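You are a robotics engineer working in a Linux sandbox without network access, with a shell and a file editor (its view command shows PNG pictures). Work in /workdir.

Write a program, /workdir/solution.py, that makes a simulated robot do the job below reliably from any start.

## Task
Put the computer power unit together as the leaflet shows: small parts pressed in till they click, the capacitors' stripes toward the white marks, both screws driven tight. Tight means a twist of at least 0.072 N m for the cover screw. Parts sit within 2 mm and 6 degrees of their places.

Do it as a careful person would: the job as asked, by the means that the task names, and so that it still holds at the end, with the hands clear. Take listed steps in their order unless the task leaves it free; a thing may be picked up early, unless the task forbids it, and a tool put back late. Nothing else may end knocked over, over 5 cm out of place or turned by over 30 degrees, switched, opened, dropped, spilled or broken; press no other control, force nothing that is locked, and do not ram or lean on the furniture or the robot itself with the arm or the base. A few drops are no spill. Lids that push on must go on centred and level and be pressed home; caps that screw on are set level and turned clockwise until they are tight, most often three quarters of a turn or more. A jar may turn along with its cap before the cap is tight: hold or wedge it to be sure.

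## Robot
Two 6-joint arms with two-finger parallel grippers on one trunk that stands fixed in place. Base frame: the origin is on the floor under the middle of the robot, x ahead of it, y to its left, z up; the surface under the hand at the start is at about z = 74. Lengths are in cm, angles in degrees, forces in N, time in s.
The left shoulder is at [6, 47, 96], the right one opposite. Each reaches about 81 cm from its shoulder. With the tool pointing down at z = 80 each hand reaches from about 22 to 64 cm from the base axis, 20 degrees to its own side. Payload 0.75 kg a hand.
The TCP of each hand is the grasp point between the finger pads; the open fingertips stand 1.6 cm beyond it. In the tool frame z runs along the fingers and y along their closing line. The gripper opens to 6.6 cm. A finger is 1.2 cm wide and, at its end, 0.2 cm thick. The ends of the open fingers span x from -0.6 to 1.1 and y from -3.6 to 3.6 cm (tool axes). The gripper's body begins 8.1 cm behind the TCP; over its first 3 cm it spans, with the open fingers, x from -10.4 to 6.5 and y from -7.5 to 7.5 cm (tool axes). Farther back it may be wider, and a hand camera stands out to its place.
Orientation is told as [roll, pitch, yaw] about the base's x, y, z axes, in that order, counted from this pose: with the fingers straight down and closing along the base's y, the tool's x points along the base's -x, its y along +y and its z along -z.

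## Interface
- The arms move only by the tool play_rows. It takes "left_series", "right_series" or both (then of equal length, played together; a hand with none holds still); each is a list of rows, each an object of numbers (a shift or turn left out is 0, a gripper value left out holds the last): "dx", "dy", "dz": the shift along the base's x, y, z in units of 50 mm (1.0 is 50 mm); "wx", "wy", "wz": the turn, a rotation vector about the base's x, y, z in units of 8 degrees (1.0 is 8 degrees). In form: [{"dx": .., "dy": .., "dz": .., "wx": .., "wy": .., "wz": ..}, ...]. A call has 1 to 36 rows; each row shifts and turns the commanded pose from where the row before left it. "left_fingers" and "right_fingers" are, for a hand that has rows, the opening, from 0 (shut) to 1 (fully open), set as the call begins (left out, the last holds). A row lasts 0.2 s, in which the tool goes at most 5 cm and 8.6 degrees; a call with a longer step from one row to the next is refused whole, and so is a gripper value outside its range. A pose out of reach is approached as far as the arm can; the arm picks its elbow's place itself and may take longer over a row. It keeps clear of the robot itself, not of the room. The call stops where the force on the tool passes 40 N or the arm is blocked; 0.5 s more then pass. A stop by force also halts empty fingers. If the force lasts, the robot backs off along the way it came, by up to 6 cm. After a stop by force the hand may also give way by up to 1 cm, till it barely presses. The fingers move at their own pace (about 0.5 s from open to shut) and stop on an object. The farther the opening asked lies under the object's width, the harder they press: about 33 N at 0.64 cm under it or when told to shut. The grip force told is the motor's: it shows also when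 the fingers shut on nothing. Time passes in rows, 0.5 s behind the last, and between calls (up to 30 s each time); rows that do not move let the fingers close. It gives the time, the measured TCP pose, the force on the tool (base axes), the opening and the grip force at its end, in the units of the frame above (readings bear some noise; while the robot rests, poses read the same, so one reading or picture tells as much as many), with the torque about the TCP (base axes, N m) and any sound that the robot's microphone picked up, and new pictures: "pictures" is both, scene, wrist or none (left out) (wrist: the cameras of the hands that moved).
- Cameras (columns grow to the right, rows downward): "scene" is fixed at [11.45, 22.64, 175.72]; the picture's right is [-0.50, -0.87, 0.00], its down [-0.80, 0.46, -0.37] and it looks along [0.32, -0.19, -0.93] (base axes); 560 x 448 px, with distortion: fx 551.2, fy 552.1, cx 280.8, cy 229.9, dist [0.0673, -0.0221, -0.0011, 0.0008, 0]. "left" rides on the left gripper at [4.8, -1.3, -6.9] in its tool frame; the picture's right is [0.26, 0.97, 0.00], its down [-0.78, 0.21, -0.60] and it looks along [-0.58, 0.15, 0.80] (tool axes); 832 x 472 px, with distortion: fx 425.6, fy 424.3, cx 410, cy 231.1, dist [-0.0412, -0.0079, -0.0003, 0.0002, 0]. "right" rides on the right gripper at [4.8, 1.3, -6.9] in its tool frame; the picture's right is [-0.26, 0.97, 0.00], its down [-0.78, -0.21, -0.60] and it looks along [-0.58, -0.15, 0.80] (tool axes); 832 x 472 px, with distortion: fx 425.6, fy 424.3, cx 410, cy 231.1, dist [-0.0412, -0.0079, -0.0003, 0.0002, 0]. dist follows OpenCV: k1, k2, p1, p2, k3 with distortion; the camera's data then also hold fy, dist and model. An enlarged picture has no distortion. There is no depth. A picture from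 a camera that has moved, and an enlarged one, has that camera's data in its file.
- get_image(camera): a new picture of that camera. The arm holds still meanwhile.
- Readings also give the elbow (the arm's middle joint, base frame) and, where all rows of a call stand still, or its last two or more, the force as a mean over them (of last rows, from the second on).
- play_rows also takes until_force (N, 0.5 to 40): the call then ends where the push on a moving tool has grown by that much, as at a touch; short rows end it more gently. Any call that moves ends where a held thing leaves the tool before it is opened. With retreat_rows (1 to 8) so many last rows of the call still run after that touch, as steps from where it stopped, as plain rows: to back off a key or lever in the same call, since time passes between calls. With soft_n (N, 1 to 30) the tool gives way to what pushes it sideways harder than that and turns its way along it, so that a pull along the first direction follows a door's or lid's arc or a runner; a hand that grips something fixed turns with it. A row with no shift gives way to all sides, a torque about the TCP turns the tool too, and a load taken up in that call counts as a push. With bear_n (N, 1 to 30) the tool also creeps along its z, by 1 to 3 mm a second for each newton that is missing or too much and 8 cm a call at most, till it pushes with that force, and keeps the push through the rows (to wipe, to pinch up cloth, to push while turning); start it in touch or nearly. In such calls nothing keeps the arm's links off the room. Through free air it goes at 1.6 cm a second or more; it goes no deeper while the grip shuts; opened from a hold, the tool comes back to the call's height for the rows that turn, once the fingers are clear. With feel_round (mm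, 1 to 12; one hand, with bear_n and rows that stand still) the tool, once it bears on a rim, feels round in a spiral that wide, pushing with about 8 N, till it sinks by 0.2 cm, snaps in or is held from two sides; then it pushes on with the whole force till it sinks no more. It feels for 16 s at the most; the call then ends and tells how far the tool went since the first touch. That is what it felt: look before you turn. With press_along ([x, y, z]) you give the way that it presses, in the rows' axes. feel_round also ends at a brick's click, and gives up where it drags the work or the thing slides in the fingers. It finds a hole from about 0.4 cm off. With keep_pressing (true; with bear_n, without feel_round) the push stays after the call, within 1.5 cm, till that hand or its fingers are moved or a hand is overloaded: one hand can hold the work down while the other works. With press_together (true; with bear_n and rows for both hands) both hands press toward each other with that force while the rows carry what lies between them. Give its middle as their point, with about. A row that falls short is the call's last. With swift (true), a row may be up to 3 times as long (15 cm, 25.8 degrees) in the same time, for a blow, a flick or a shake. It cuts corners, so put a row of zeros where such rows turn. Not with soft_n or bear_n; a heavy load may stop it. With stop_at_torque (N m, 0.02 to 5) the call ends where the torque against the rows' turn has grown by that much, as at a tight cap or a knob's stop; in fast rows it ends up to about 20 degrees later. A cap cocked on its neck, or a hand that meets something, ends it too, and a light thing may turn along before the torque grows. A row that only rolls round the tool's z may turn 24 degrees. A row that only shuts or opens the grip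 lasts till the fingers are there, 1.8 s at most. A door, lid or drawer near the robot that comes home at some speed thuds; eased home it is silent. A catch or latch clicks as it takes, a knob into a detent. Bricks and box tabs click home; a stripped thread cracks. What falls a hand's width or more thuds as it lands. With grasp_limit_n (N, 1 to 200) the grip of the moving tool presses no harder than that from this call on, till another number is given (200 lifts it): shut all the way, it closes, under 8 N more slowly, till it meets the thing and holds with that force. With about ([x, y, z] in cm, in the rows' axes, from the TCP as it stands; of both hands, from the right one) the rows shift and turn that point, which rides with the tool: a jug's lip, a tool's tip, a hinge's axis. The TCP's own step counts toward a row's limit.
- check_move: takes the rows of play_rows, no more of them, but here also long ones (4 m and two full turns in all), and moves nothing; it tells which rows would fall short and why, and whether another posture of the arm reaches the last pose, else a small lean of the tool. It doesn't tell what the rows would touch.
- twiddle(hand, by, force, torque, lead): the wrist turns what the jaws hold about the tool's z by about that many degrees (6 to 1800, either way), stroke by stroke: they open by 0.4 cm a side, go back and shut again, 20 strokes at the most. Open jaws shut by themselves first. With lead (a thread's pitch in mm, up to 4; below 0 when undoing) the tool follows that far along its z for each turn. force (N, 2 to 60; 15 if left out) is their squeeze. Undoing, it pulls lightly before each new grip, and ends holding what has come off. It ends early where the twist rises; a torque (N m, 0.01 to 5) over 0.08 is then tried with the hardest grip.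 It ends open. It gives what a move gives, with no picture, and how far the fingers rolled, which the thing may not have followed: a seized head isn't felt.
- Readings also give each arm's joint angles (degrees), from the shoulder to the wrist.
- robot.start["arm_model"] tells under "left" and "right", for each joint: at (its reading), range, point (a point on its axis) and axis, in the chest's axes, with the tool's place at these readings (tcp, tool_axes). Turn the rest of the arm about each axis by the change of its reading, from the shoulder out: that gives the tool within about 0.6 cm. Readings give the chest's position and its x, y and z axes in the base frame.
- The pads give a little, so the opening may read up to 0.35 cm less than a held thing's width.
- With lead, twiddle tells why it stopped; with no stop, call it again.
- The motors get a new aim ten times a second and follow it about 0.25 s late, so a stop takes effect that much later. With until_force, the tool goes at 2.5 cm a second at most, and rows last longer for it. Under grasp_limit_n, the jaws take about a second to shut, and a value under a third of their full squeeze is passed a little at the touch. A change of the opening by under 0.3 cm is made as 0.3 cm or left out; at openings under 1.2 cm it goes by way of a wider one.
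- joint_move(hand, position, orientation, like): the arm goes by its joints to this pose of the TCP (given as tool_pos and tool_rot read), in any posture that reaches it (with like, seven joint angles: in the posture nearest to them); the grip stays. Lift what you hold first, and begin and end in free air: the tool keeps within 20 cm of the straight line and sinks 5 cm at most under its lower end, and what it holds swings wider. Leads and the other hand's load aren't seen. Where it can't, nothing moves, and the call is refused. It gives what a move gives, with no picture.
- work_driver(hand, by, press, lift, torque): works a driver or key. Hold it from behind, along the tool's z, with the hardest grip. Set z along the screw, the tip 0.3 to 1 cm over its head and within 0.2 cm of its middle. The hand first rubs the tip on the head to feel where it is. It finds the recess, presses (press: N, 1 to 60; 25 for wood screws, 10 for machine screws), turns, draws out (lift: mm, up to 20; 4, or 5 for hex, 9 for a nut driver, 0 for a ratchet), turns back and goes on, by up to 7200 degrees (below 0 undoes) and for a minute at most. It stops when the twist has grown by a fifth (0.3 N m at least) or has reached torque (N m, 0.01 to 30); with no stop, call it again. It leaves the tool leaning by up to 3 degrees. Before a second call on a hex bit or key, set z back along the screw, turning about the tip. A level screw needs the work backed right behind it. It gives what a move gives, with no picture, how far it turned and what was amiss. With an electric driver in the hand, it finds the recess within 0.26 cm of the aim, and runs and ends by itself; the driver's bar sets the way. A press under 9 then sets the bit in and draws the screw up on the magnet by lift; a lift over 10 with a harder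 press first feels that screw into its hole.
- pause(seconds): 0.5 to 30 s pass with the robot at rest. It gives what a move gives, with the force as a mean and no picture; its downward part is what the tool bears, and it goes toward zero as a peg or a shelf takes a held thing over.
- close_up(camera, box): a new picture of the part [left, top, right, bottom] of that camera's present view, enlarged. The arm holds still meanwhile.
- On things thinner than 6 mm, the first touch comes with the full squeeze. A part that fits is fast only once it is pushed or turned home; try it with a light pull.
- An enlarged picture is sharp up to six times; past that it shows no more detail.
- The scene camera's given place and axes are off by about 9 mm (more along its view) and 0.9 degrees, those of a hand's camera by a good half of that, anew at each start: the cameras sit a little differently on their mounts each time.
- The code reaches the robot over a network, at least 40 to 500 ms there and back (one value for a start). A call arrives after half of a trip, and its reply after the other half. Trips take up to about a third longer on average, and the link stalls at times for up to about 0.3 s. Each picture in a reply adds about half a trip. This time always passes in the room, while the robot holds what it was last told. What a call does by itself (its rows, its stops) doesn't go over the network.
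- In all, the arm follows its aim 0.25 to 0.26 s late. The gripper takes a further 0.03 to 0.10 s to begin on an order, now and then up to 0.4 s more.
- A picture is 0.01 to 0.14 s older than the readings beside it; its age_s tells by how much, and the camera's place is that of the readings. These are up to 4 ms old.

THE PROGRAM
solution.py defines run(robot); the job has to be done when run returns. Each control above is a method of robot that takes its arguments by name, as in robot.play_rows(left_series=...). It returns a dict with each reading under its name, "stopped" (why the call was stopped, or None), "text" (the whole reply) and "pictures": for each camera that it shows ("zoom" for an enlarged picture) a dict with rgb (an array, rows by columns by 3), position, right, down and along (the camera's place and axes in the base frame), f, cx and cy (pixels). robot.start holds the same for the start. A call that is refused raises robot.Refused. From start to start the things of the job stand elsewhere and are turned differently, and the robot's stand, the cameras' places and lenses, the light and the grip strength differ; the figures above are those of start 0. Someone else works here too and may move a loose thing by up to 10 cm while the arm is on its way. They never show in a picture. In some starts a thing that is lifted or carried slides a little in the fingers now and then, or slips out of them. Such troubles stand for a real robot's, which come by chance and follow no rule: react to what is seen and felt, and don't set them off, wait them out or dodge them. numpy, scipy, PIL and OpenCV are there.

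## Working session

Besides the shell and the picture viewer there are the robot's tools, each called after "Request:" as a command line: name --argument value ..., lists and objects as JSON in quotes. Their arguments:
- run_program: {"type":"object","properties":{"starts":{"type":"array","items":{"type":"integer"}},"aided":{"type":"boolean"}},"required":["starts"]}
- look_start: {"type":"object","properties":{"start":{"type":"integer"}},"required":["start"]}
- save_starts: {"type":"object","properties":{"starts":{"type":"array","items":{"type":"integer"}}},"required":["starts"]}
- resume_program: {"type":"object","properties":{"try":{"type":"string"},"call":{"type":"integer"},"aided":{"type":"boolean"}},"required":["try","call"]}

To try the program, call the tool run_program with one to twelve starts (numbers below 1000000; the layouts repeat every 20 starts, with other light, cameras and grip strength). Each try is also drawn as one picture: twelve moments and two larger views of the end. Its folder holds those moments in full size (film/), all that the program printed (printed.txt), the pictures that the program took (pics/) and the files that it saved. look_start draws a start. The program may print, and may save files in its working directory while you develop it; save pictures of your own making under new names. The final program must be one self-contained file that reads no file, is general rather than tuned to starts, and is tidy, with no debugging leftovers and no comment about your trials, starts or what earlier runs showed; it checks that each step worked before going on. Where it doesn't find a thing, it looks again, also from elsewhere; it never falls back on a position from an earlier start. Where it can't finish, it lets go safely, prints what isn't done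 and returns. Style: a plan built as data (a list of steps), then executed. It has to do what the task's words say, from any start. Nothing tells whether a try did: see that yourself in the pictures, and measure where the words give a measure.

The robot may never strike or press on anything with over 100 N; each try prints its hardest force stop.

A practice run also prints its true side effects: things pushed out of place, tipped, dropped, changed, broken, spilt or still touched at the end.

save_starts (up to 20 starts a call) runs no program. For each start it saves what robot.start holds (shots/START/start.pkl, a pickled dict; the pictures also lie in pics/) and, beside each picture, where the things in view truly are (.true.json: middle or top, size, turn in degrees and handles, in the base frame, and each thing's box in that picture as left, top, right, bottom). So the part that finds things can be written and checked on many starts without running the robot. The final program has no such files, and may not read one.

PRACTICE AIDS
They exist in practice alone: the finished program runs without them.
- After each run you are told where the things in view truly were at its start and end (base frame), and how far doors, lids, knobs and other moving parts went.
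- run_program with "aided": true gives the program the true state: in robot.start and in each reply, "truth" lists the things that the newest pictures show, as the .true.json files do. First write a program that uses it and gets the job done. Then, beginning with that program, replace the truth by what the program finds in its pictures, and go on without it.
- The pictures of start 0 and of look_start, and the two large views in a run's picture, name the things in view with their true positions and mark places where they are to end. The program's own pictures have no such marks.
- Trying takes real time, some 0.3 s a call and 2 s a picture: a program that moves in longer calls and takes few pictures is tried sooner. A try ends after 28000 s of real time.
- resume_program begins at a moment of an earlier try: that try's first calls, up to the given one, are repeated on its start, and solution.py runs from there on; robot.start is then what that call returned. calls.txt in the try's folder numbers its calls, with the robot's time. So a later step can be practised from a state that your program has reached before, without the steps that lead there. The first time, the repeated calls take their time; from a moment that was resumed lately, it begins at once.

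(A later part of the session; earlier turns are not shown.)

Request:
run_program --starts '[44,45,46,47,48,49,50,51,52,53,54,55]'

```text
start 44: the program ran to its end; ended at 2895 s after 1541 calls; force stops 0; side effects: none; picture: runs/044_start44/film.png
truly, at the start (base frame, cm): supply board middle [48.5, 22.6, 78.6], turned -90.0 degrees; case fan middle [52.9, 42.1, 79.2], turned 115.0 degrees; supply cover middle [46.7, -15.0, 79.8], turned 78.0 degrees; ceramic fuse middle [31.0, 22.5, 76.3], turned -90.0 degrees; copper choke middle [30.1, 17.8, 75.8], turned 154.0 degrees; control card middle [31.0, 32.0, 77.8], turned -90.0 degrees; capacitor middle [44.0, 40.7, 76.3], turned -24.0 degrees; capacitor middle [55.6, 2.4, 76.3], turned 176.0 degrees; cover screw middle [29.6, -9.6, 75.5], turned -125.0 degrees; cover screw middle [29.2, 4.5, 75.5], turned 71.0 degrees; cross screwdriver middle [33.8, -25.9, 85.4], turned -114.0 degrees; steel supply case middle [43.5, 5.4, 79.3], turned -90.0 degrees; brown work board middle [42.5, 5.5, 78.3], turned -90.0 degrees
truly, at the end (base frame, cm): case fan middle [41.4, -0.5, 79.4], turned -90.0 degrees; supply cover middle [43.6, 5.5, 80.5], turned 90.0 degrees; cover screw middle [48.3, -1.0, 83.3], turned 9.0 degrees; cross screwdriver middle [33.8, -25.8, 85.4], turned -94.0 degrees
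calls 1541 pics 319 real 3419 s, robot 2981 s

start 45: the program ran to its end; ended at 953 s after 523 calls; force stops 0; side effects: none; picture: runs/044_start45/film.png
truly, at the start (base frame, cm): supply board middle [53.5, 17.6, 78.6], turned -90.0 degrees; case fan middle [50.9, 33.6, 79.2], turned -121.0 degrees; supply cover middle [52.7, -22.7, 79.8], turned -78.0 degrees; ceramic fuse middle [36.0, 17.5, 76.3], turned -90.0 degrees; copper choke middle [38.1, 6.1, 75.8], turned -46.0 degrees; control card middle [36.0, 27.0, 77.8], turned -90.0 degrees; capacitor middle [42.1, 32.8, 76.3], turned -177.0 degrees; capacitor middle [35.7, 1.5, 76.3], turned 126.0 degrees; cover screw middle [35.7, 10.1, 75.5], turned 67.0 degrees; cover screw middle [43.0, -10.9, 75.5], turned -112.0 degrees; steel supply case middle [48.5, 0.4, 79.3], turned -90.0 degrees; brown work board middle [47.5, 0.5, 78.3], turned -90.0 degrees; cross screwdriver middle [38.8, -30.9, 85.4], turned -114.0 degrees; power unit leaflet middle [77.6, 7.3, 87.3], turned -86.0 degrees
truly, at the end (base frame, cm): supply board middle [52.9, 18.0, 78.6], turned -91.0 degrees; case fan middle [50.9, 33.6, 79.2], turned -121.0 degrees; supply cover middle [52.7, -22.7, 79.8], turned -78.0 degrees; ceramic fuse middle [36.0, 17.5, 76.3], turned -90.0 degrees; copper choke middle [38.1, 6.1, 75.8], turned -46.0 degrees; control card middle [36.0, 27.0, 77.8], turned -90.0 degrees; capacitor middle [42.1, 32.8, 76.3], turned -177.0 degrees; capacitor middle [35.7, 1.5, 76.3], turned 126.0 degrees; cover screw middle [35.7, 10.1, 75.5], turned 67.0 degrees; cover screw middle [43.0, -10.9, 75.5], turned -112.0 degrees; cross screwdriver middle [38.8, -30.9, 85.4], turned -115.0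 degrees
Setback: the board does not come up.
Setback: the board is not to be found.
Could not set the supply board on its pegs: the board is not to be found.
calls 523 pics 161 real 872 s, robot 572 s

start 46: the program ran to its end; ended at 1890 s after 1020 calls; force stops 0; side effects: none; picture: runs/044_start46/film.png
truly, at the start (base frame, cm): supply board middle [43.5, 17.6, 78.6], turned -90.0 degrees; case fan middle [47.5, 34.8, 79.2], turned -138.0 degrees; supply cover middle [42.5, -19.0, 79.8], turned -90.0 degrees; ceramic fuse middle [26.0, 17.5, 76.3], turned -90.0 degrees; copper choke middle [31.9, 32.5, 75.8], turned -83.0 degrees; control card middle [26.0, 27.0, 77.8], turned -90.0 degrees; capacitor middle [43.6, 10.5, 76.3], turned -108.0 degrees; capacitor middle [50.6, -2.2, 76.3], turned -45.0 degrees; cover screw middle [26.0, -16.5, 75.5], turned -104.0 degrees; cover screw middle [29.7, 10.5, 75.5], turned -167.0 degrees; cross screwdriver middle [28.8, -30.9, 85.4], turned -115.0 degrees; steel supply case middle [38.5, 0.4, 79.3], turned -90.0 degrees; brown work board middle [37.5, 0.5, 78.3], turned -90.0 degrees; power unit leaflet middle [64.9, -9.3, 87.3], turned -91.0 degrees
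truly, at the end (base frame, cm): supply cover middle [38.6, 0.4, 80.5], turned -90.0 degrees; cover screw middle [26.0, -16.5, 75.5], turned -104.0 degrees; cover screw middle [43.1, -5.8, 84.0], turned -147.0 degrees; cross screwdriver middle [28.8, -30.9, 85.4], turned -115.0 degrees
Setback: the left hand cannot reach that far.
Setback: the screw 1 does not sit right.
Setback: the screw 1 is not where it was.
Setback: no hand can take the screw 1.
Could not set the first screw in its hole: no hand can take the screw 1.
calls 1020 pics 255 real 2135 s, robot 1737 s

start 47: the program ran to its end; ended at 2913 s after 1472 calls; force stops 0; side effects: none; picture: runs/044_start47/film.png
truly, at the start (base frame, cm): supply board middle [43.5, 17.6, 78.6], turned -90.0 degrees; case fan middle [32.2, 37.4, 79.2], turned 116.0 degrees; supply cover middle [43.7, -20.3, 79.8], turned 88.0 degrees; ceramic fuse middle [26.0, 17.5, 76.3], turned -90.0 degrees; copper choke middle [41.7, 31.7, 75.8], turned 78.0 degrees; control card middle [26.0, 27.0, 77.8], turned -90.0 degrees; capacitor middle [50.8, 0.8, 76.3], turned 128.0 degrees; capacitor middle [26.5, -8.0, 76.3], turned -51.0 degrees; cover screw middle [30.7, -24.4, 75.5], turned -160.0 degrees; cover screw middle [27.8, -2.5, 75.5], turned -134.0 degrees; cross screwdriver middle [28.8, -30.9, 85.4], turned -114.0 degrees; steel supply case middle [38.5, 0.4, 79.3], turned -90.0 degrees; brown work board middle [37.5, 0.5, 78.3], turned -90.0 degrees; power unit leaflet middle [67.4, -0.4, 87.3], turned -93.0 degrees
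truly, at the end (base frame, cm): case fan middle [36.4, -5.5, 79.4], turned -90.0 degrees; supply cover middle [38.6, 0.5, 80.5], turned 90.0 degrees; cover screw middle [33.8, 6.9, 83.3], turned 35.0 degrees; cover screw middle [43.4, -5.9, 83.3], turned 34.0 degrees; cross screwdriver middle [28.8, -30.6, 85.4], turned -96.0 degrees
Setback: the choke is not where it was.
calls 1472 pics 325 real 3464 s, robot 2902 s

start 48: the program ran to its end; ended at 2466 s after 1492 calls; force stops 5, the hardest at 46 N; side effects: none; picture: runs/044_start48/film.png
truly, at the start (base frame, cm): supply board middle [53.5, 17.6, 78.6], turned -90.0 degrees; case fan middle [59.5, 25.3, 79.2], turned -94.0 degrees; supply cover middle [52.6, -28.7, 79.8], turned -8.0 degrees; ceramic fuse middle [36.0, 17.5, 76.3], turned -90.0 degrees; copper choke middle [34.1, -1.3, 75.8], turned -50.0 degrees; control card middle [36.0, 27.0, 77.8], turned -90.0 degrees; capacitor middle [48.5, 37.0, 76.3], turned 141.0 degrees; capacitor middle [38.0, -6.0, 76.3], turned 120.0 degrees; cover screw middle [37.3, -2.7, 75.5], turned 145.0 degrees; cover screw middle [40.3, 11.5, 75.5], turned -148.0 degrees; cross screwdriver middle [38.8, -30.9, 85.4], turned -114.0 degrees; steel supply case middle [48.5, 0.4, 79.3], turned -90.0 degrees; brown work board middle [47.5, 0.5, 78.3], turned -90.0 degrees
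truly, at the end (base frame, cm): supply board middle [48.7, 1.2, 78.3], turned -90.0 degrees; case fan middle [46.5, -5.4, 79.4], turned -90.0 degrees; supply cover middle [48.2, 4.2, 80.7], turned -97.0 degrees; capacitor middle [53.0, 0.3, 78.3], turned -87.0 degrees; capacitor middle [53.0, 3.8, 78.3], turned -88.0 degrees; cover screw middle [37.4, -2.6, 75.5], turned 144.0 degrees; cover screw middle [52.0, -2.6, 83.7], turned -63.0 degrees; cross screwdriver middle [39.0, -30.9, 85.4], turned -116.0 degrees
Setback: the choke has slipped.
Setback: the fingers did not close on the choke.
Setback: the choke has not clicked.
Setback: the fingers get no grip on the screw 1.
Could not run the first screw down: the fingers get no grip on the screw 1.
calls 1492 pics 310 real 2939 s, robot 2461 s

start 49: the program ran to its end; ended at 3059 s after 1707 calls; force stops 0; side effects: none; picture: runs/044_start49/film.png
truly, at the start (base frame, cm): supply board middle [53.5, 17.6, 78.6], turned -90.0 degrees; case fan middle [51.4, 34.7, 79.2], turned -159.0 degrees; supply cover middle [54.4, -25.4, 79.8], turned -90.0 degrees; ceramic fuse middle [36.0, 17.5, 76.3], turned -90.0 degrees; copper choke middle [43.3, 29.9, 75.8], turned 142.0 degrees; control card middle [36.0, 27.0, 77.8], turned -90.0 degrees; capacitor middle [34.0, 34.7, 76.3], turned 161.0 degrees; capacitor middle [44.3, 21.7, 76.3], turned -12.0 degrees; cover screw middle [41.6, -27.1, 75.5], turned -56.0 degrees; cover screw middle [34.8, -3.8, 75.5], turned -161.0 degrees; cross screwdriver middle [38.8, -30.9, 85.4], turned -115.0 degrees; steel supply case middle [48.5, 0.4, 79.3], turned -90.0 degrees; brown work board middle [47.5, 0.5, 78.3], turned -90.0 degrees
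truly, at the end (base frame, cm): case fan middle [46.4, -5.5, 79.4], turned -90.0 degrees; supply cover middle [48.5, 0.5, 80.5], turned 90.0 degrees; cover screw middle [53.3, -6.0, 83.3], turned 3.0 degrees; cross screwdriver middle [38.7, -30.6, 85.4], turned -97.0 degrees
Setback: the screw 2 has slid in the fingers.
calls 1707 pics 354 real 3794 s, robot 3364 s

start 50: the program ran to its end; ended at 1879 s after 1192 calls; force stops 38, the hardest at 44 N; side effects: none; picture: runs/044_start50/film.png
truly, at the start (base frame, cm): supply board middle [48.5, 22.6, 78.6], turned -90.0 degrees; case fan middle [33.2, 38.1, 79.2], turned 67.0 degrees; supply cover middle [47.5, -14.0, 79.8], turned -90.0 degrees; ceramic fuse middle [31.0, 22.5, 76.3], turned -90.0 degrees; copper choke middle [55.7, 33.3, 75.8], turned 145.0 degrees; control card middle [31.0, 32.0, 77.8], turned -90.0 degrees; capacitor middle [33.4, -4.5, 76.3], turned -128.0 degrees; capacitor middle [55.2, -0.6, 76.3], turned -39.0 degrees; cover screw middle [32.0, 10.7, 75.5], turned 115.0 degrees; cover screw middle [37.7, -9.8, 75.5], turned -28.0 degrees; cross screwdriver middle [33.8, -25.9, 85.4], turned -115.0 degrees; steel supply case middle [43.5, 5.4, 79.3], turned -90.0 degrees; brown work board middle [42.5, 5.5, 78.3], turned -90.0 degrees; power unit leaflet middle [72.3, 3.2, 87.3], turned -91.0 degrees
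truly, at the end (base frame, cm): supply board middle [50.1, 38.9, 78.2], turned 131.0 degrees; case fan middle [33.1, 37.9, 79.2], turned 67.0 degrees; supply cover middle [47.3, -14.2, 79.8], turned -90.0 degrees; ceramic fuse middle [30.8, 22.3, 76.3], turned -90.0 degrees; copper choke middle [56.0, 32.9, 75.9], turned 169.0 degrees; control card middle [30.9, 31.8, 77.8], turned -90.0 degrees; capacitor middle [33.2, -4.7, 76.3], turned -128.0 degrees; capacitor middle [56.2, -1.9, 76.3], turned -41.0 degrees; cover screw middle [31.8, 10.5, 75.5], turned 115.0 degrees; cover screw middle [37.5, -10.1, 75.5], turned -28.0 degrees; cross screwdriver middle [33.7, -26.1, 85.4], turned -115.0 degrees; steel supply case middle [47.6, 26.0, 80.5], turned 180.0 degrees
Setback: the board does not sit right.
Setback: the left hand cannot reach that far.
Setback: the board does not go in.
Setback: the board has slid in the fingers.
Setback: the board is not where it was.
Setback: the board is not to be found.
Could not set the supply board on its pegs: the board is not to be found.
calls 1192 pics 260 real 2277 s, robot 1864 s

start 51: the program ran to its end; ended at 3677 s after 1640 calls; force stops 0; side effects: none; picture: runs/044_start51/film.png
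truly, at the start (base frame, cm): supply board middle [43.5, 27.6, 78.6], turned -90.0 degrees; case fan middle [52.0, 39.8, 79.2], turned 3.0 degrees; supply cover middle [42.5, -9.0, 79.8], turned -90.0 degrees; copper choke middle [41.5, 44.1, 75.8], turned -170.0 degrees; control card middle [26.0, 37.0, 77.8], turned -90.0 degrees; capacitor middle [26.4, 42.1, 76.3], turned 83.0 degrees; capacitor middle [46.7, 46.3, 76.3], turned -99.0 degrees; cover screw middle [29.2, 16.6, 75.5], turned 60.0 degrees; cover screw middle [35.5, -18.4, 75.5], turned 143.0 degrees; steel supply case middle [38.5, 10.4, 79.3], turned -90.0 degrees; brown work board middle [37.5, 10.5, 78.3], turned -90.0 degrees; cross screwdriver middle [28.8, -20.9, 85.4], turned -115.0 degrees; power unit leaflet middle [67.1, 13.3, 87.3], turned -85.0 degrees
truly, at the end (base frame, cm): case fan middle [36.4, 4.4, 79.4], turned -90.0 degrees; supply cover middle [38.6, 10.3, 80.5], turned -90.0 degrees; cross screwdriver middle [28.9, -20.9, 85.4], turned -108.0 degrees; replacement battery middle [46.5, -63.5, 74.9], turned 2.0 degrees
Setback: the choke is not where it was.
calls 1640 pics 364 real 4384 s, robot 3842 s

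start 52: the program ran to its end; ended at 4285 s after 2166 calls; force stops 1, the hardest at 40 N; side effects: none; picture: runs/044_start52/film.png
truly, at the start (base frame, cm): supply board middle [53.5, 17.6, 78.6], turned -90.0 degrees; case fan middle [52.7, 37.8, 79.2], turned 86.0 degrees; supply cover middle [52.5, -19.0, 79.8], turned -90.0 degrees; ceramic fuse middle [36.0, 17.5, 76.3], turned -90.0 degrees; copper choke middle [38.0, 6.5, 75.8], turned 85.0 degrees; control card middle [36.0, 27.0, 77.8], turned -90.0 degrees; capacitor middle [44.2, 34.4, 76.3], turned 72.0 degrees; capacitor middle [35.5, 1.0, 76.3], turned 13.0 degrees; cover screw middle [35.4, -24.0, 75.5], turned -102.0 degrees; cross screwdriver middle [38.8, -30.9, 85.4], turned -115.0 degrees; steel supply case middle [48.5, 0.4, 79.3], turned -90.0 degrees; brown work board middle [47.5, 0.5, 78.3], turned -90.0 degrees
truly, at the end (base frame, cm): supply cover middle [48.6, 0.5, 80.5], turned -90.0 degrees; cover screw middle [53.3, -6.0, 83.3], turned 11.0 degrees; cover screw middle [43.8, 6.9, 83.3], turned -7.0 degrees; cross screwdriver middle [38.9, -30.8, 85.4], turned -112.0 degrees
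Setback: the fuse has not clicked.
Setback: the driver has turned in the fingers.
Could not drive the first screw tight: the driver has turned in the fingers.
Trouble in clearing the hands: the driver has turned in the fingers.
calls 2166 pics 450 real 4695 s, robot 4147 s

start 53: the program ran to its end; ended at 934 s after 499 calls; force stops 0; side effects: none; picture: runs/044_start53/film.png
truly, at the start (base frame, cm): supply board middle [43.5, 17.6, 78.6], turned -90.0 degrees; case fan middle [34.4, 36.6, 79.2], turned 103.0 degrees; supply cover middle [42.5, -19.0, 79.8], turned -90.0 degrees; ceramic fuse middle [26.0, 17.5, 76.3], turned -90.0 degrees; copper choke middle [41.2, 35.5, 75.8], turned -150.0 degrees; control card middle [26.0, 27.0, 77.8], turned -90.0 degrees; capacitor middle [37.9, 31.2, 76.3], turned -62.0 degrees; capacitor middle [25.8, 2.9, 76.3], turned -95.0 degrees; cover screw middle [26.4, -2.8, 75.5], turned 168.0 degrees; cover screw middle [25.7, -23.2, 75.5], turned 82.0 degrees; steel supply case middle [38.5, 0.4, 79.3], turned -90.0 degrees; cross screwdriver middle [28.8, -30.9, 85.4], turned -115.0 degrees; brown work board middle [37.5, 0.5, 78.3], turned -90.0 degrees
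truly, at the end (base frame, cm): supply board middle [43.1, 17.9, 78.6], turned -92.0 degrees; case fan middle [34.4, 36.6, 79.2], turned 103.0 degrees; supply cover middle [42.5, -19.0, 79.8], turned -90.0 degrees; ceramic fuse middle [26.0, 17.5, 76.3], turned -90.0 degrees; copper choke middle [41.2, 35.5, 75.8], turned -150.0 degrees; control card middle [26.0, 27.0, 77.8], turned -90.0 degrees; capacitor middle [37.9, 31.2, 76.3], turned -62.0 degrees; capacitor middle [25.8, 2.9, 76.3], turned -95.0 degrees; cover screw middle [26.4, -2.8, 75.5], turned 168.0 degrees; cover screw middle [25.7, -23.2, 75.5], turned 82.0 degrees; cross screwdriver middle [28.8, -30.9, 85.4], turned -115.0 degrees
Setback: the left hand was stopped on its way.
Setback: the board is not to be found.
Could not set the supply board on its pegs: the board is not to be found.
calls 499 pics 162 real 875 s, robot 564 s

start 54: the program ran to its end; ended at 2889 s after 1496 calls; force stops 0; side effects: none; picture: runs/044_start54/film.png
truly, at the start (base frame, cm): supply board middle [38.5, 22.6, 78.6], turned -90.0 degrees; case fan middle [35.0, 43.4, 79.2], turned -110.0 degrees; supply cover middle [37.6, -22.3, 79.8], turned 70.0 degrees; ceramic fuse middle [21.0, 22.5, 76.3], turned -90.0 degrees; copper choke middle [30.8, 33.1, 75.8], turned -151.0 degrees; control card middle [21.0, 32.0, 77.8], turned -90.0 degrees; capacitor middle [23.2, 11.6, 76.3], turned 134.0 degrees; capacitor middle [22.7, 6.8, 76.3], turned 139.0 degrees; cover screw middle [44.0, 4.8, 75.5], turned -98.0 degrees; cover screw middle [21.3, -1.5, 75.5], turned -158.0 degrees; steel supply case middle [33.5, 5.4, 79.3], turned -90.0 degrees; brown work board middle [32.5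, 5.5, 78.3], turned -90.0 degrees; power unit leaflet middle [61.2, 6.4, 87.3], turned -86.0 degrees
truly, at the end (base frame, cm): supply cover middle [33.6, 5.5, 80.5], turned -90.0 degrees; cover screw middle [38.3, -0.9, 83.3], turned 26.0 degrees; cross screwdriver middle [23.5, -26.2, 85.4], turned -65.0 degrees; replacement battery middle [41.5, -68.5, 74.9], turned 2.0 degrees
calls 1496 pics 335 real 3419 s, robot 2862 s

start 55: the program ran to its end; ended at 3063 s after 1687 calls; force stops 1, the hardest at 40 N; side effects: none; picture: runs/044_start55/film.png
truly, at the start (base frame, cm): supply board middle [48.5, 17.6, 78.6], turned -90.0 degrees; case fan middle [55.8, 32.0, 79.2], turned -9.0 degrees; supply cover middle [43.4, -17.6, 79.8], turned 83.0 degrees; ceramic fuse middle [31.0, 17.5, 76.3], turned -90.0 degrees; copper choke middle [36.5, 22.4, 76.1], turned 108.0 degrees; control card middle [31.0, 27.0, 77.8], turned -90.0 degrees; capacitor middle [42.8, 29.7, 76.3], turned 163.0 degrees; capacitor middle [53.6, 1.5, 76.3], turned 153.0 degrees; cover screw middle [29.3, 20.7, 75.5], turned -61.0 degrees; cover screw middle [29.8, -13.8, 75.5], turned -153.0 degrees; steel supply case middle [43.5, 0.4, 79.3], turned -90.0 degrees; cross screwdriver middle [33.8, -30.9, 85.4], turned -115.0 degrees; brown work board middle [42.5, 0.5, 78.3], turned -90.0 degrees; power unit leaflet middle [73.4, 2.0, 87.3], turned -89.0 degrees
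truly, at the end (base frame, cm): case fan middle [41.4, -5.5, 79.4], turned -90.0 degrees; supply cover middle [43.5, 0.5, 80.5], turned -90.0 degrees; cover screw middle [38.8, 6.8, 83.3], turned -88.0 degrees; cover screw middle [48.4, -6.0, 83.3], turned 3.0 degrees; cross screwdriver middle [33.7, -30.7, 85.4], turned -85.0 degrees
Setback: the fuse has not clicked.
Setback: the left hand finds no clear way.
calls 1687 pics 345 real 3861 s, robot 3406 s
```

```bash
cd /workdir && cut -c1-220 runs/044_start45/trace.txt | tail -70
```

```text
  [407 t739] look rw reg 0.88/96 pic 128
  [410 t746] travel right (-10.27 -22.12 13.91|110 130 -11) q [ 44  20  96 -12  73 129] cpu 0.1
  [411 t746] look rw reg 0.82/185 pic 129
Setback: the board is not to be found.
  [414 t760] travel left (4.89 20.30 17.83|32 -154 26) q [21 45 50 25 93 46] cpu 0.2
  [415 t760] look lw reg 0.60/540 pic 130
  [417 t764] travel left (2.25 19.27 15.93|54 -147 12) q [24 43 55 20 92 66] cpu 0.0
  [418 t764] look lw reg 0.65/609 pic 131
  [421 t768] travel left (10.60 22.01 15.67|58 -149 31) q [17 51 43 26 87 60] cpu 0.1
  [422 t768] look lw reg 0.67/395 pic 132
  [424 t772] travel left (0.64 9.75 15.79|32 -154 26) q [32 48 49 26 86 55] cpu 0.1
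  [425 t772] look lw reg 0.71/855 pic 133
  [427 t777] travel left (9.56 7.70 15.97|111 -125 40) q [ 33  48  48  15  61 113] cpu 0.1
  [428 t777] look lw reg 0.68/749 pic 134
  [431 t784] travel left (-8.55 20.02 16.16|103 -123 23) q [ 29  13 106  26  56  97] cpu 0.1
  [432 t784] look lw reg 0.74/523 pic 135
  [434 t788] travel left (-8.66 7.49 16.19|103 -122 22) q [ 43  26  86  22  57 114] cpu 0.1
  [435 t788] look lw reg 0.80/669 pic 136
  [438 t794] travel left (-1.37 -5.21 15.90|111 -125 40) q [ 51  49  47   7  57 133] cpu 0.1
  [439 t794] look lw reg 0.75/750 pic 137
  [441 t797] travel left (8.73 -2.76 15.56|126 -97 53) q [ 43  56  37   9  49 146] cpu 0.1
  [442 t797] look lw reg 0.82/516 pic 138
  [445 t802] travel left (-8.69 -4.97 15.91|125 -104 27) q [ 55  41  60  10  58 154] cpu 0.1
  [446 t802] look lw reg 0.77/737 pic 139
  [449 t817] travel right (0.95 -21.85 16.65|-4 -155 -20) q [ 22  45  52  22 102  27] cpu 0.2
  [450 t817] look rw reg 0.83/213 pic 140
  [452 t822] travel right (9.70 -19.81 16.68|-85 -139 -36) q [20 43 55 26 74 78] cpu 0.1
  [453 t822] look rw reg 0.86/97 pic 141
  [455 t828] travel right (-10.36 -17.90 16.77|26 -154 6) q [ 40  35  68   7 102  21] cpu 0.1
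  [456 t828] look rw reg 0.83/393 pic 142
  [458 t832] travel right (0.70 -30.48 16.82|1 -156 0) q [ 19  42  56   6 107  20] cpu 0.1
  [459 t832] look rw reg 0.90/90 pic 143
  [461 t836] travel right (10.29 -33.89 16.67|-59 -149 -31) q [ 5 46 50 26 93 48] cpu 0.1
  [462 t836] look rw reg 0.89/92 pic 144
  [464 t844] travel right (-11.92 -35.87 16.47|-104 -115 -48) q [ -1  -3 133  49  55  53] cpu 0.1
  [465 t844] look rw reg 0.87/137 pic 145
  [468 t855] travel left (0.17 26.74 14.73|-85 -149 19) q [ 21  31  77   9  81 -38] cpu 0.1
  [469 t855] look lw reg 0.64/713 pic 146
  [472 t861] travel left (11.83 26.06 14.87|-138 -116 0) q [ 22  51  39  -2  89 -76] cpu 0.1
  [473 t861] look lw reg 0.65/632 pic 147
  [476 t866] travel left (1.05 13.48 14.78|-137 -116 0) q [ 39  42  57  -2  81 -59] cpu 0.1
  [477 t866] look lw reg 0.72/971 pic 148
  [480 t872] travel left (11.06 12.72 14.84|159 55 24) q [  36   49   46  -10   67 -101] cpu 0.1
  [481 t872] look lw reg 0.72/791 pic 149
  [484 t879] travel left (-10.28 26.18 14.96|137 116 0) q [ 34  10 109  -2  60 -63] cpu 0.1
  [485 t879] look lw reg 0.73/776 pic 150
  [487 t883] travel left (-10.11 13.47 14.76|-137 -116 0) q [ 47  24  87  -2  68 -50] cpu 0.1
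  [488 t883] look lw reg 0.72/842 pic 151
  [491 t889] travel left (-0.59 1.71 13.97|145 83 11) q [ 50  47  49  -7  69 -67] cpu 0.1
  [492 t889] look lw reg 0.80/721 pic 152
  [494 t895] travel left (10.69 -0.16 14.95|150 -33 46) q [  42   54   43    1   44 -162] cpu 0.1
  [495 t895] look lw reg 0.76/626 pic 153
  [497 t903] travel left (-10.10 0.63 14.36|-137 -116 -0) q [ 57  47  48  -2  85 -41] cpu 0.1
  [498 t903] look lw reg 0.76/802 pic 154
  [503 t921] travel right (1.47 -12.32 15.29|116 138 -0) q [ 39  48  44  -1  91 121] cpu 0.2
  [504 t921] look rw reg 0.83/195 pic 155
  [507 t926] travel right (10.01 -14.95 16.30|135 110 29) q [ 33  45  51  -3  68 137] cpu 0.1
  [508 t926] look rw reg 0.88/338 pic 156
  [510 t930] travel right (-9.73 -12.07 15.24|116 137 0) q [ 48  28  79  -1  75 130] cpu 0.1
  [511 t930] look rw reg 0.84/283 pic 157
  [514 t936] travel right (1.63 -25.42 15.64|-53 -155 14) q [ 25  46  50   3 105  65] cpu 0.1
  [515 t936] look rw reg 0.83/171 pic 158
  [517 t940] travel right (9.59 -25.19 15.18|-89 -156 1) q [24 50 41 -1 92 85] cpu 0.1
  [518 t940] look rw reg 0.87/96 pic 159
  [521 t947] travel right (-10.17 -22.10 13.95|110 130 -11) q [ 44  21  96 -12  73 130] cpu 0.1
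  [522 t947] look rw reg 0.83/184 pic 160
Setback: the board is not to be found.
Could not set the supply board on its pegs: the board is not to be found.
Not done: set the supply board on its pegs; press in the fuse; press in the choke; press in the control card; press in the first capacitor; press in the second capacitor; slide in the fan; have the screws within reach st
calls 523 pics 161 real 872 s, robot 572 s
```

```bash
cd /workdir && cat src/k_handling.py
```

```text
# ---------------------------------------------------------------- handling

# A part rides on parent at one of the seats. Its foot gets there by way of the gates, which are shifts from the seat.
# It is held up at the height rim if it misses its way in, and sinks below the height inside if it finds it.
# It is let go at the height drop, and pressed with up to force, at its top if by the fingertips.
Fitting = namedtuple('Fitting', 'parent seats rim inside gates drop force top snaps', defaults=((), 0.0, 0, None, False))
CARD_HOLDER = Fitting('world', [HELD_READY['card'][0]], rim=1.6, inside=0.9, drop=0.2)
FINGER_FRICTION = 30
# Where the way in is felt for: along the camera's line of sight, which is least sure, and across it.
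PROBES = 0.16 * np.array([(0, 0), (0, 0), (1, 0), (-1, 0), (0, 1), (0, -1), (2, 0), (-2, 0), (1, 1), (-1, -1), (1, -1), (-1, 1)])


def gates_of(fitting):
    return np.array([*fitting.gates, (0, 0, fitting.rim + 0.45)])


class Hold:
    """A part in a hand, from taking it up to letting it go."""

    def __init__(self, scene, arm, name, grasp):
        self.scene, self.arm, self.name, self.grasp = scene, arm, name, grasp
        self.rest, self.pinch = scene.pose_of(name), carry(inverse(grasp.tool), grasp.point)

    def in_hand(self):
        return self.scene.beliefs[self.name].mean

    def tool_for(self, place, shift=(0, 0, 0)):
        """The pose of the hand that brings the part to a place."""
        return shifted(place, shift) @ inverse(self.in_hand())

    def as_held(self):
        """The grasp as it has turned out."""
        return self.grasp._replace(tool=inverse(self.in_hand()), span=self.arm.gape())

    def grips(self):
        """Whether the fingers stand as far apart as they do round the part."""
        return max(self.grasp.width - 0.45, 0.08) < self.arm.opening < self.grasp.span + 0.25

    def doubt(self, in_hand, scale):
        """How far the part may have slid between the fingers, mostly up or down, and turned about where they pinch it."""
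        to_origin, slide = lever(in_hand[:3, 3] - self.pinch), np.r_[0.09 * self.arm.tool()[2, :3] * (1, 0, 1), 0, 0, 0]
        return scale**2 * to_origin @ (spread_of(0.02, 0.03, 0.02, 0.7, 3.0, 0.7) + np.outer(slide, slide)) @ to_origin.T

    def widest_opening(self, tool):
        """How far the fingers can open round the part without touching what stands next to it."""
        terrain, least = self.scene.terrain(self.arm), min(self.grasp.span + 2 * LEAST_PLAY, FULL_OPENING)
        for opening in np.arange(roomy_opening(self.grasp), least, -0.2):
            outline = hand_outline(opening)
            if terrain.clearance(tool[None], outline - np.outer(outline[:, 3] == 0, (0, 0, 0.16, 0)), 1)[0] > 0:
                return opening
        return least

    def see(self, around=(), wide=False, shift=0.7):
        """Look at the part together with what lies around its goal, allowing that it has shifted so much in the hand."""
        scene, arm, name = self.scene, self.arm, self.name
        if not self.grips():
            raise Trouble(f'the {name} has slipped')
        scene.loosen(name, self.doubt(self.in_hand(), shift))
        around = np.vstack([scene.outline_of(name, 0.5), *around])
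        return scene.look(arm, around, wide, name, 0.55 if shift < 1 else 1.0).support(name)[0]

    def pick(self):
        """Take the part and lift it clear of its place."""
        scene, arm, name, grasp, pinch = self.scene, self.arm, self.name, self.grasp, self.pinch

        def goal(height):
            return shifted(scene.pose_of(name) @ grasp.tool, height * Z)

        opening = self.widest_opening(goal(0))
        travel(scene, arm, goal(3.5), opening)
        see_resting(scene, arm, name)
        glide(arm, goal(1.4))
        trim(arm, goal(1.1), pinch, 0.15, 0.45)
        see_resting(scene, arm, name, False)
        trim(arm, goal(-tip_error(arm, goal(0), pinch)[2]), pinch, 0.08)
        trim(arm, goal(0), pinch, 0.1, 0.12)
        arm.set_opening(0.0, 5)
        if not self.grips():
            arm.set_opening(opening, 4)
            glide(arm, goal(3.5))
            scene.lose_track(name)
            raise Trouble(f'the fingers did not close on the {name}')
        before = inverse(arm.tool()) @ scene.pose_of(name)
        squared = 1.0 if arm.opening < grasp.width + 0.15 else 0.4
        rotation = turn(squared * np.degrees(np.cross(before[:3, :3] @ grasp.axis, Y))) @ before[:3, :3]
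        in_hand = pose(carry(before, grasp.point) * (1, 0, 1) - rotation @ grasp.point, rotation)
        doubt = self.doubt(in_hand, 0.7) + spread_of(0.05, 0, 0.05, 0, 0, 0)
        scene.beliefs[name] = Belief(name, arm.side, in_hand, doubt * (1 + 4 * (grasp.span - grasp.width))**2)
        scene.hold = self
        if not glide(arm, shifted(arm.tool(), 3.0 * Z)):
            raise Trouble(f'the {name} does not come up')
        self.see()

    def let_go(self, parent):
        """Open the fingers where the part now rests, and raise them clear of it."""
        self.scene.put(self.name, parent, self.scene.pose_of(self.name), (0.1, 0.1, 0.1, 2, 2, 2))
        self.scene.hold = None
        self.arm.set_opening(self.widest_opening(self.arm.tool()), 4)
        glide(self.arm, shifted(self.arm.tool(), 3.0 * Z))

    def set_down(self, place):
        """Rest the part on the bench."""
        scene, arm, name, pinch = self.scene, self.arm, self.name, self.pinch
        travel(scene, arm, self.tool_for(place, 2.0 * Z))
        self.see(wide=True)
        glide(arm, self.tool_for(place, 0.7 * Z))
        trim(arm, self.tool_for(place, 0.5 * Z), pinch, 0.3, 0.3)
        inch(arm, tip_error(arm, self.tool_for(place, -0.15 * Z), pinch) * (0, 0, 1, 1, 1, 1), pinch, True, 4, touching=True)
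        self.let_go('world')
        scene.put(name, 'world', shifted(place, (scene.pose_of(name) - place)[:3, 3] * (1, 1, 0)), resting_doubt(kind_of(name)))
        see_resting(scene, arm, name)

    def has_slid(self, place):
        """Whether the part sits so askew in the fingers that the hand has no room to bring it to a place."""
        slide = gap(self.grasp.tool @ pose(self.pinch), self.as_held().tool @ pose(self.pinch))
        if norm(slide[:3]) < 0.25 and norm(slide[3:]) < 6:
            return False
        return np.isinf(grasp_costs(self.arm, self.scene.terrain(self.arm), place[None], [self.as_held()], 1.0)[0, 0])

    def insert(self, seat, fitting):
        """Take the part through its gates, feel for its way in, press it and let go."""
        scene, arm, name = self.scene, self.arm, self.name

        def place():
            return scene.pose_of(fitting.parent) @ seat

        def goal(shift):
            return self.tool_for(place(), shift)

        def look(wide=False, shift=0.7):
            around = [scene.outline_of(name, 1.5, place())]
            if self.see(around, wide, shift) < 0.5 and not is_big(kind_of(name)) and self.see(around, True, 3.0) < 0.5:
                raise Trouble(f'the {name} has turned in the fingers')
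            return gap(place(), scene.pose_of(name))[:3]

        def foot():
            return self.in_hand()[:3, 3]

        def is_inside(miss):
            return norm((miss - aim)[:2]) < 0.35 and miss[2] < inside

        gates, aim, inside = gates_of(fitting), np.zeros(3), fitting.inside
        travel(scene, arm, goal(gates[0] + 1.5 * Z))
        look(True)
        ray = unit(scene.pose_of(name)[:3, 3] - (arm.tool() @ arm.mount)[:3, 3])
        for probe in np.c_[PROBES, np.zeros(len(PROBES))] @ turn(heading(ray) * Z).T:
            if self.has_slid(shifted(place(), fitting.drop * Z)):
                raise Trouble(f'the {name} has slid in the fingers')
            for gate in gates + aim + probe:
                glide(arm, goal(gate))
                trim(arm, goal(gate), foot(), 0.15)
                look()
                trim(arm, goal(gate), foot(), 0.05, 0.25)
            if fitting.rim - fitting.drop > 2 and touch_down(arm, goal((fitting.rim - 0.7) * Z), foot()):
                glide(arm, goal((fitting.drop + 0.7) * Z), 0.3)
            touch_down(arm, goal((fitting.drop - 0.25) * Z), foot())
            miss = look()
            if arm.clicked or is_inside(miss):
                press(arm, self.pinch, min(fitting.force, FINGER_FRICTION) * (not fitting.drop))
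                if arm.clicked or not fitting.snaps or is_inside(miss := look(shift=3.0)):
                    break
            elif abs(miss[2] - fitting.rim) < 0.45:
                # The part stands on the rim. What its height is seen wrong by tells the error along the line of sight.
                aim = np.clip((miss[2] - fitting.rim) * np.r_[ray[:2] * ray[2] / (ray[2]**2 + 0.04), 1], -0.35, 0.35)
                inside = max(inside, miss[2] - (fitting.rim - fitting.inside) / 2 - 0.04)
            gates, inside = gates[-1:], max(inside, min(inside + 0.03, fitting.inside + 0.15))
            glide(arm, shifted(arm.tool(), max(gates[0, 2] + aim[2] - miss[2], 0.5) * Z))
        else:
            raise Trouble(f'the {name} does not go in')
        self.let_go(fitting.parent)
        scene.put(name, fitting.parent, place(), (0.1, 0.1, 0.1 + 0.15 * fitting.drop, 1, 1, 1))

    def put_aside(self):
        """Put the part on a free spot where it is easily taken again, or note that it has slipped out."""
        scene, arm, name = self.scene, self.arm, self.name
        arm.set_opening(0.0)
        if arm.opening < 0.08:
            scene.forget(name)
            scene.hold = None
            return
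        self.grasp = self.as_held()._replace(width=arm.gape())
        if name == 'card' and is_upright(self.rest):
            self.insert(CARD_HOLDER.seats[0], CARD_HOLDER)
            return
        places = staging_places(kind_of(name), scene.terrain(arm), self.rest)
        costs = np.min([grasp_costs(arm, scene.terrain(arm), pose(height * Z) @ places, [self.grasp], 3.0)[:, 0] + 10 * height
                        for height in (0.4, 0.8, 1.3)], 0)
        costs += 0.03 * np.linalg.norm(places[:, :3, 3] - arm.tool()[:3, 3], axis=1)
        best = np.argsort(costs)[:24]
        costs = costs[best] + np.minimum(handiness(scene, name, places[best]), 10)
        if np.isinf(costs.min(initial=np.inf)):
            raise Trouble(f'there is no place to put the {name} down')
        self.set_down(places[best[np.argmin(costs)]])

    def abandon(self):
        """Lower the part onto whatever is under it, and let go."""
        scene, arm = self.scene, self.arm
        points = np.vstack([carry(scene.pose_of(self.name), MESHES[kind_of(self.name)].points),
                            carry(arm.tool(), hand_outline(arm.opening)[:, :3])])
        glide(arm, shifted(arm.tool(), -max(scene.terrain(arm).room(points, 0).min(), 0) * Z))
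        self.let_go('world')


def push_home(scene, name, spot, force):
    """Press on a spot of a part with shut fingertips; returns the arm that did."""
    place, parent = scene.beliefs[name].mean, scene.beliefs[name].parent
    arms, tools = list(scene.arms.values()), poses_with(FINGERTIP, carry(scene.pose_of(name), spot) + 0.3 * Z)
    leans = np.degrees(np.arccos(-tools[:, 2, 2]))
    costs = [stance_costs(arm, scene.terrain(arm), tools, 0.0, 3.0) + (leans / 25)**2 for arm in arms]
    side, best = np.unravel_index(np.argmin(costs), np.shape(costs))
    if np.isinf(costs[side][best]):
        raise Trouble(f'no fingertip reaches the top of the {name}')

    def goal(height):
        top = carry(scene.pose_of(name), spot)
        top[2] = max(top[2], carry(scene.pose_of(parent) @ place, spot)[2])
        return poses_with(FINGERTIP, top + height * Z)[best]

    arm = arms[side]
    travel(scene, arm, goal(2.0), 2.5)
    see_resting(scene, arm, name)
    arm.set_opening(0.0)
    glide(arm, goal(0.9))
    trim(arm, goal(0.7), FINGERTIP, 0.12, 0.3)
    touch_down(arm, goal(-0.7), FINGERTIP)
    press(arm, FINGERTIP, force)
    glide(arm, goal(3.0))
    arm.set_opening(3.0)
    return arm


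def free_seats(scene, name, fitting):
    """The seats that no other part of the kind has taken."""
    taken = [belief.mean for other, belief in scene.beliefs.items()
             if other != name and kind_of(other) == kind_of(name) and belief.parent == fitting.parent]
    return np.array([seat for seat in fitting.seats if all(norm((seat - place)[:2, 3]) > 1 for place in taken)])


def sits_right(scene, arm, name, fitting):
    """Whether a hand that is over a part sees it in one of its seats."""
    scene.loosen(name, NUDGED)
    seen = scene.look(arm, scene.outline_of(name, 2.0), True, name).support(name)[0] > 0.4
    misses = [gap(seat, scene.beliefs[name].mean) for seat in fitting.seats]
    return seen and any(norm(miss[:2]) < 0.2 and miss[2] < 0.35 and norm(miss[3:5]) < 5 and abs(miss[5]) < 8 for miss in misses)


def persist(scene, attempt, *arguments):
    """Repeat an attempt till it tells that it is done; after a setback, empty the hand and start over."""
    setbacks = []
    for count in range(20):
        try:
            if scene.hold and count:
                scene.hold.put_aside()
            if attempt(scene, *arguments):
                return
        except Trouble as trouble:
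            print(f'Setback: {trouble}.')
            setbacks.append(str(trouble))
            if setbacks.count(str(trouble)) > 3:
                raise
    raise Trouble('it takes too many moves')


def hands_empty(scene):
    return scene.hold is None


def take_up(scene, name, move):
    hold = Hold(scene, move.arm, name, move.grasp)
    with shunning(move.arm, hold.rest @ move.grasp.tool):
        hold.pick()
    return hold


@contextlib.contextmanager
def shunning(arm, tool):
    """If what is done here goes wrong, other poses of the hand are preferred from now on."""
    try:
        yield
    except Trouble:
        arm.failed_poses.append(tool)
        raise


def free_up(scene, names):
    """Take up a part that would be hard to get at once the unit is shut; tells whether none is left that can be."""
    for name in names:
        if name not in scene.beliefs:
            find(scene, name)
        if handiness(scene, name, [scene.pose_of(name)])[0] > CRAMPED:
            find(scene, name)
            move = plan_fetch(scene, name)
            if move:
                take_up(scene, name, move)
                return False
    return True


def install(scene, name, fitting):
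    """Move a part to its seat, or to the bench where one grasp cannot do it; tells whether it is seated."""
    find(scene, name)
    if kind_of(name) in ('fan', 'capacitor'):
        examine(scene, name)
    goals = pose(fitting.drop * Z) @ scene.pose_of(fitting.parent) @ free_seats(scene, name, fitting)
    move = plan_move(scene, name, goals, gates_of(fitting)[0][2] + 1.5 - fitting.drop)
    if not move:
        move = plan_fetch(scene, name)
        if not move:
            raise Trouble(f'no hand can take the {name}')
        take_up(scene, name, move)
        return False
    seat = inverse(scene.pose_of(fitting.parent)) @ shifted(move.target, -fitting.drop * Z)
    hold, arm = take_up(scene, name, move), move.arm
    for other in scene.arms.values():
        other.clicked = False
    with shunning(arm, move.target @ move.grasp.tool):
        if not move.final:
            hold.set_down(move.target)
            return False
        hold.insert(seat, fitting)
    if fitting.top and not arm.clicked:
        arm = push_home(scene, name, fitting.top, fitting.force)
    if fitting.snaps and not arm.clicked:
        raise Trouble(f'the {name} has not clicked')
    if not fitting.snaps and not sits_right(scene, arm, name, fitting):
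        raise Trouble(f'the {name} does not sit right')
    scene.put(name, fitting.parent, scene.pose_of(fitting.parent) @ seat, (0.05, 0.05, 0.03, *[2 / MESHES[kind_of(name)].radius] * 3))
    return True
```

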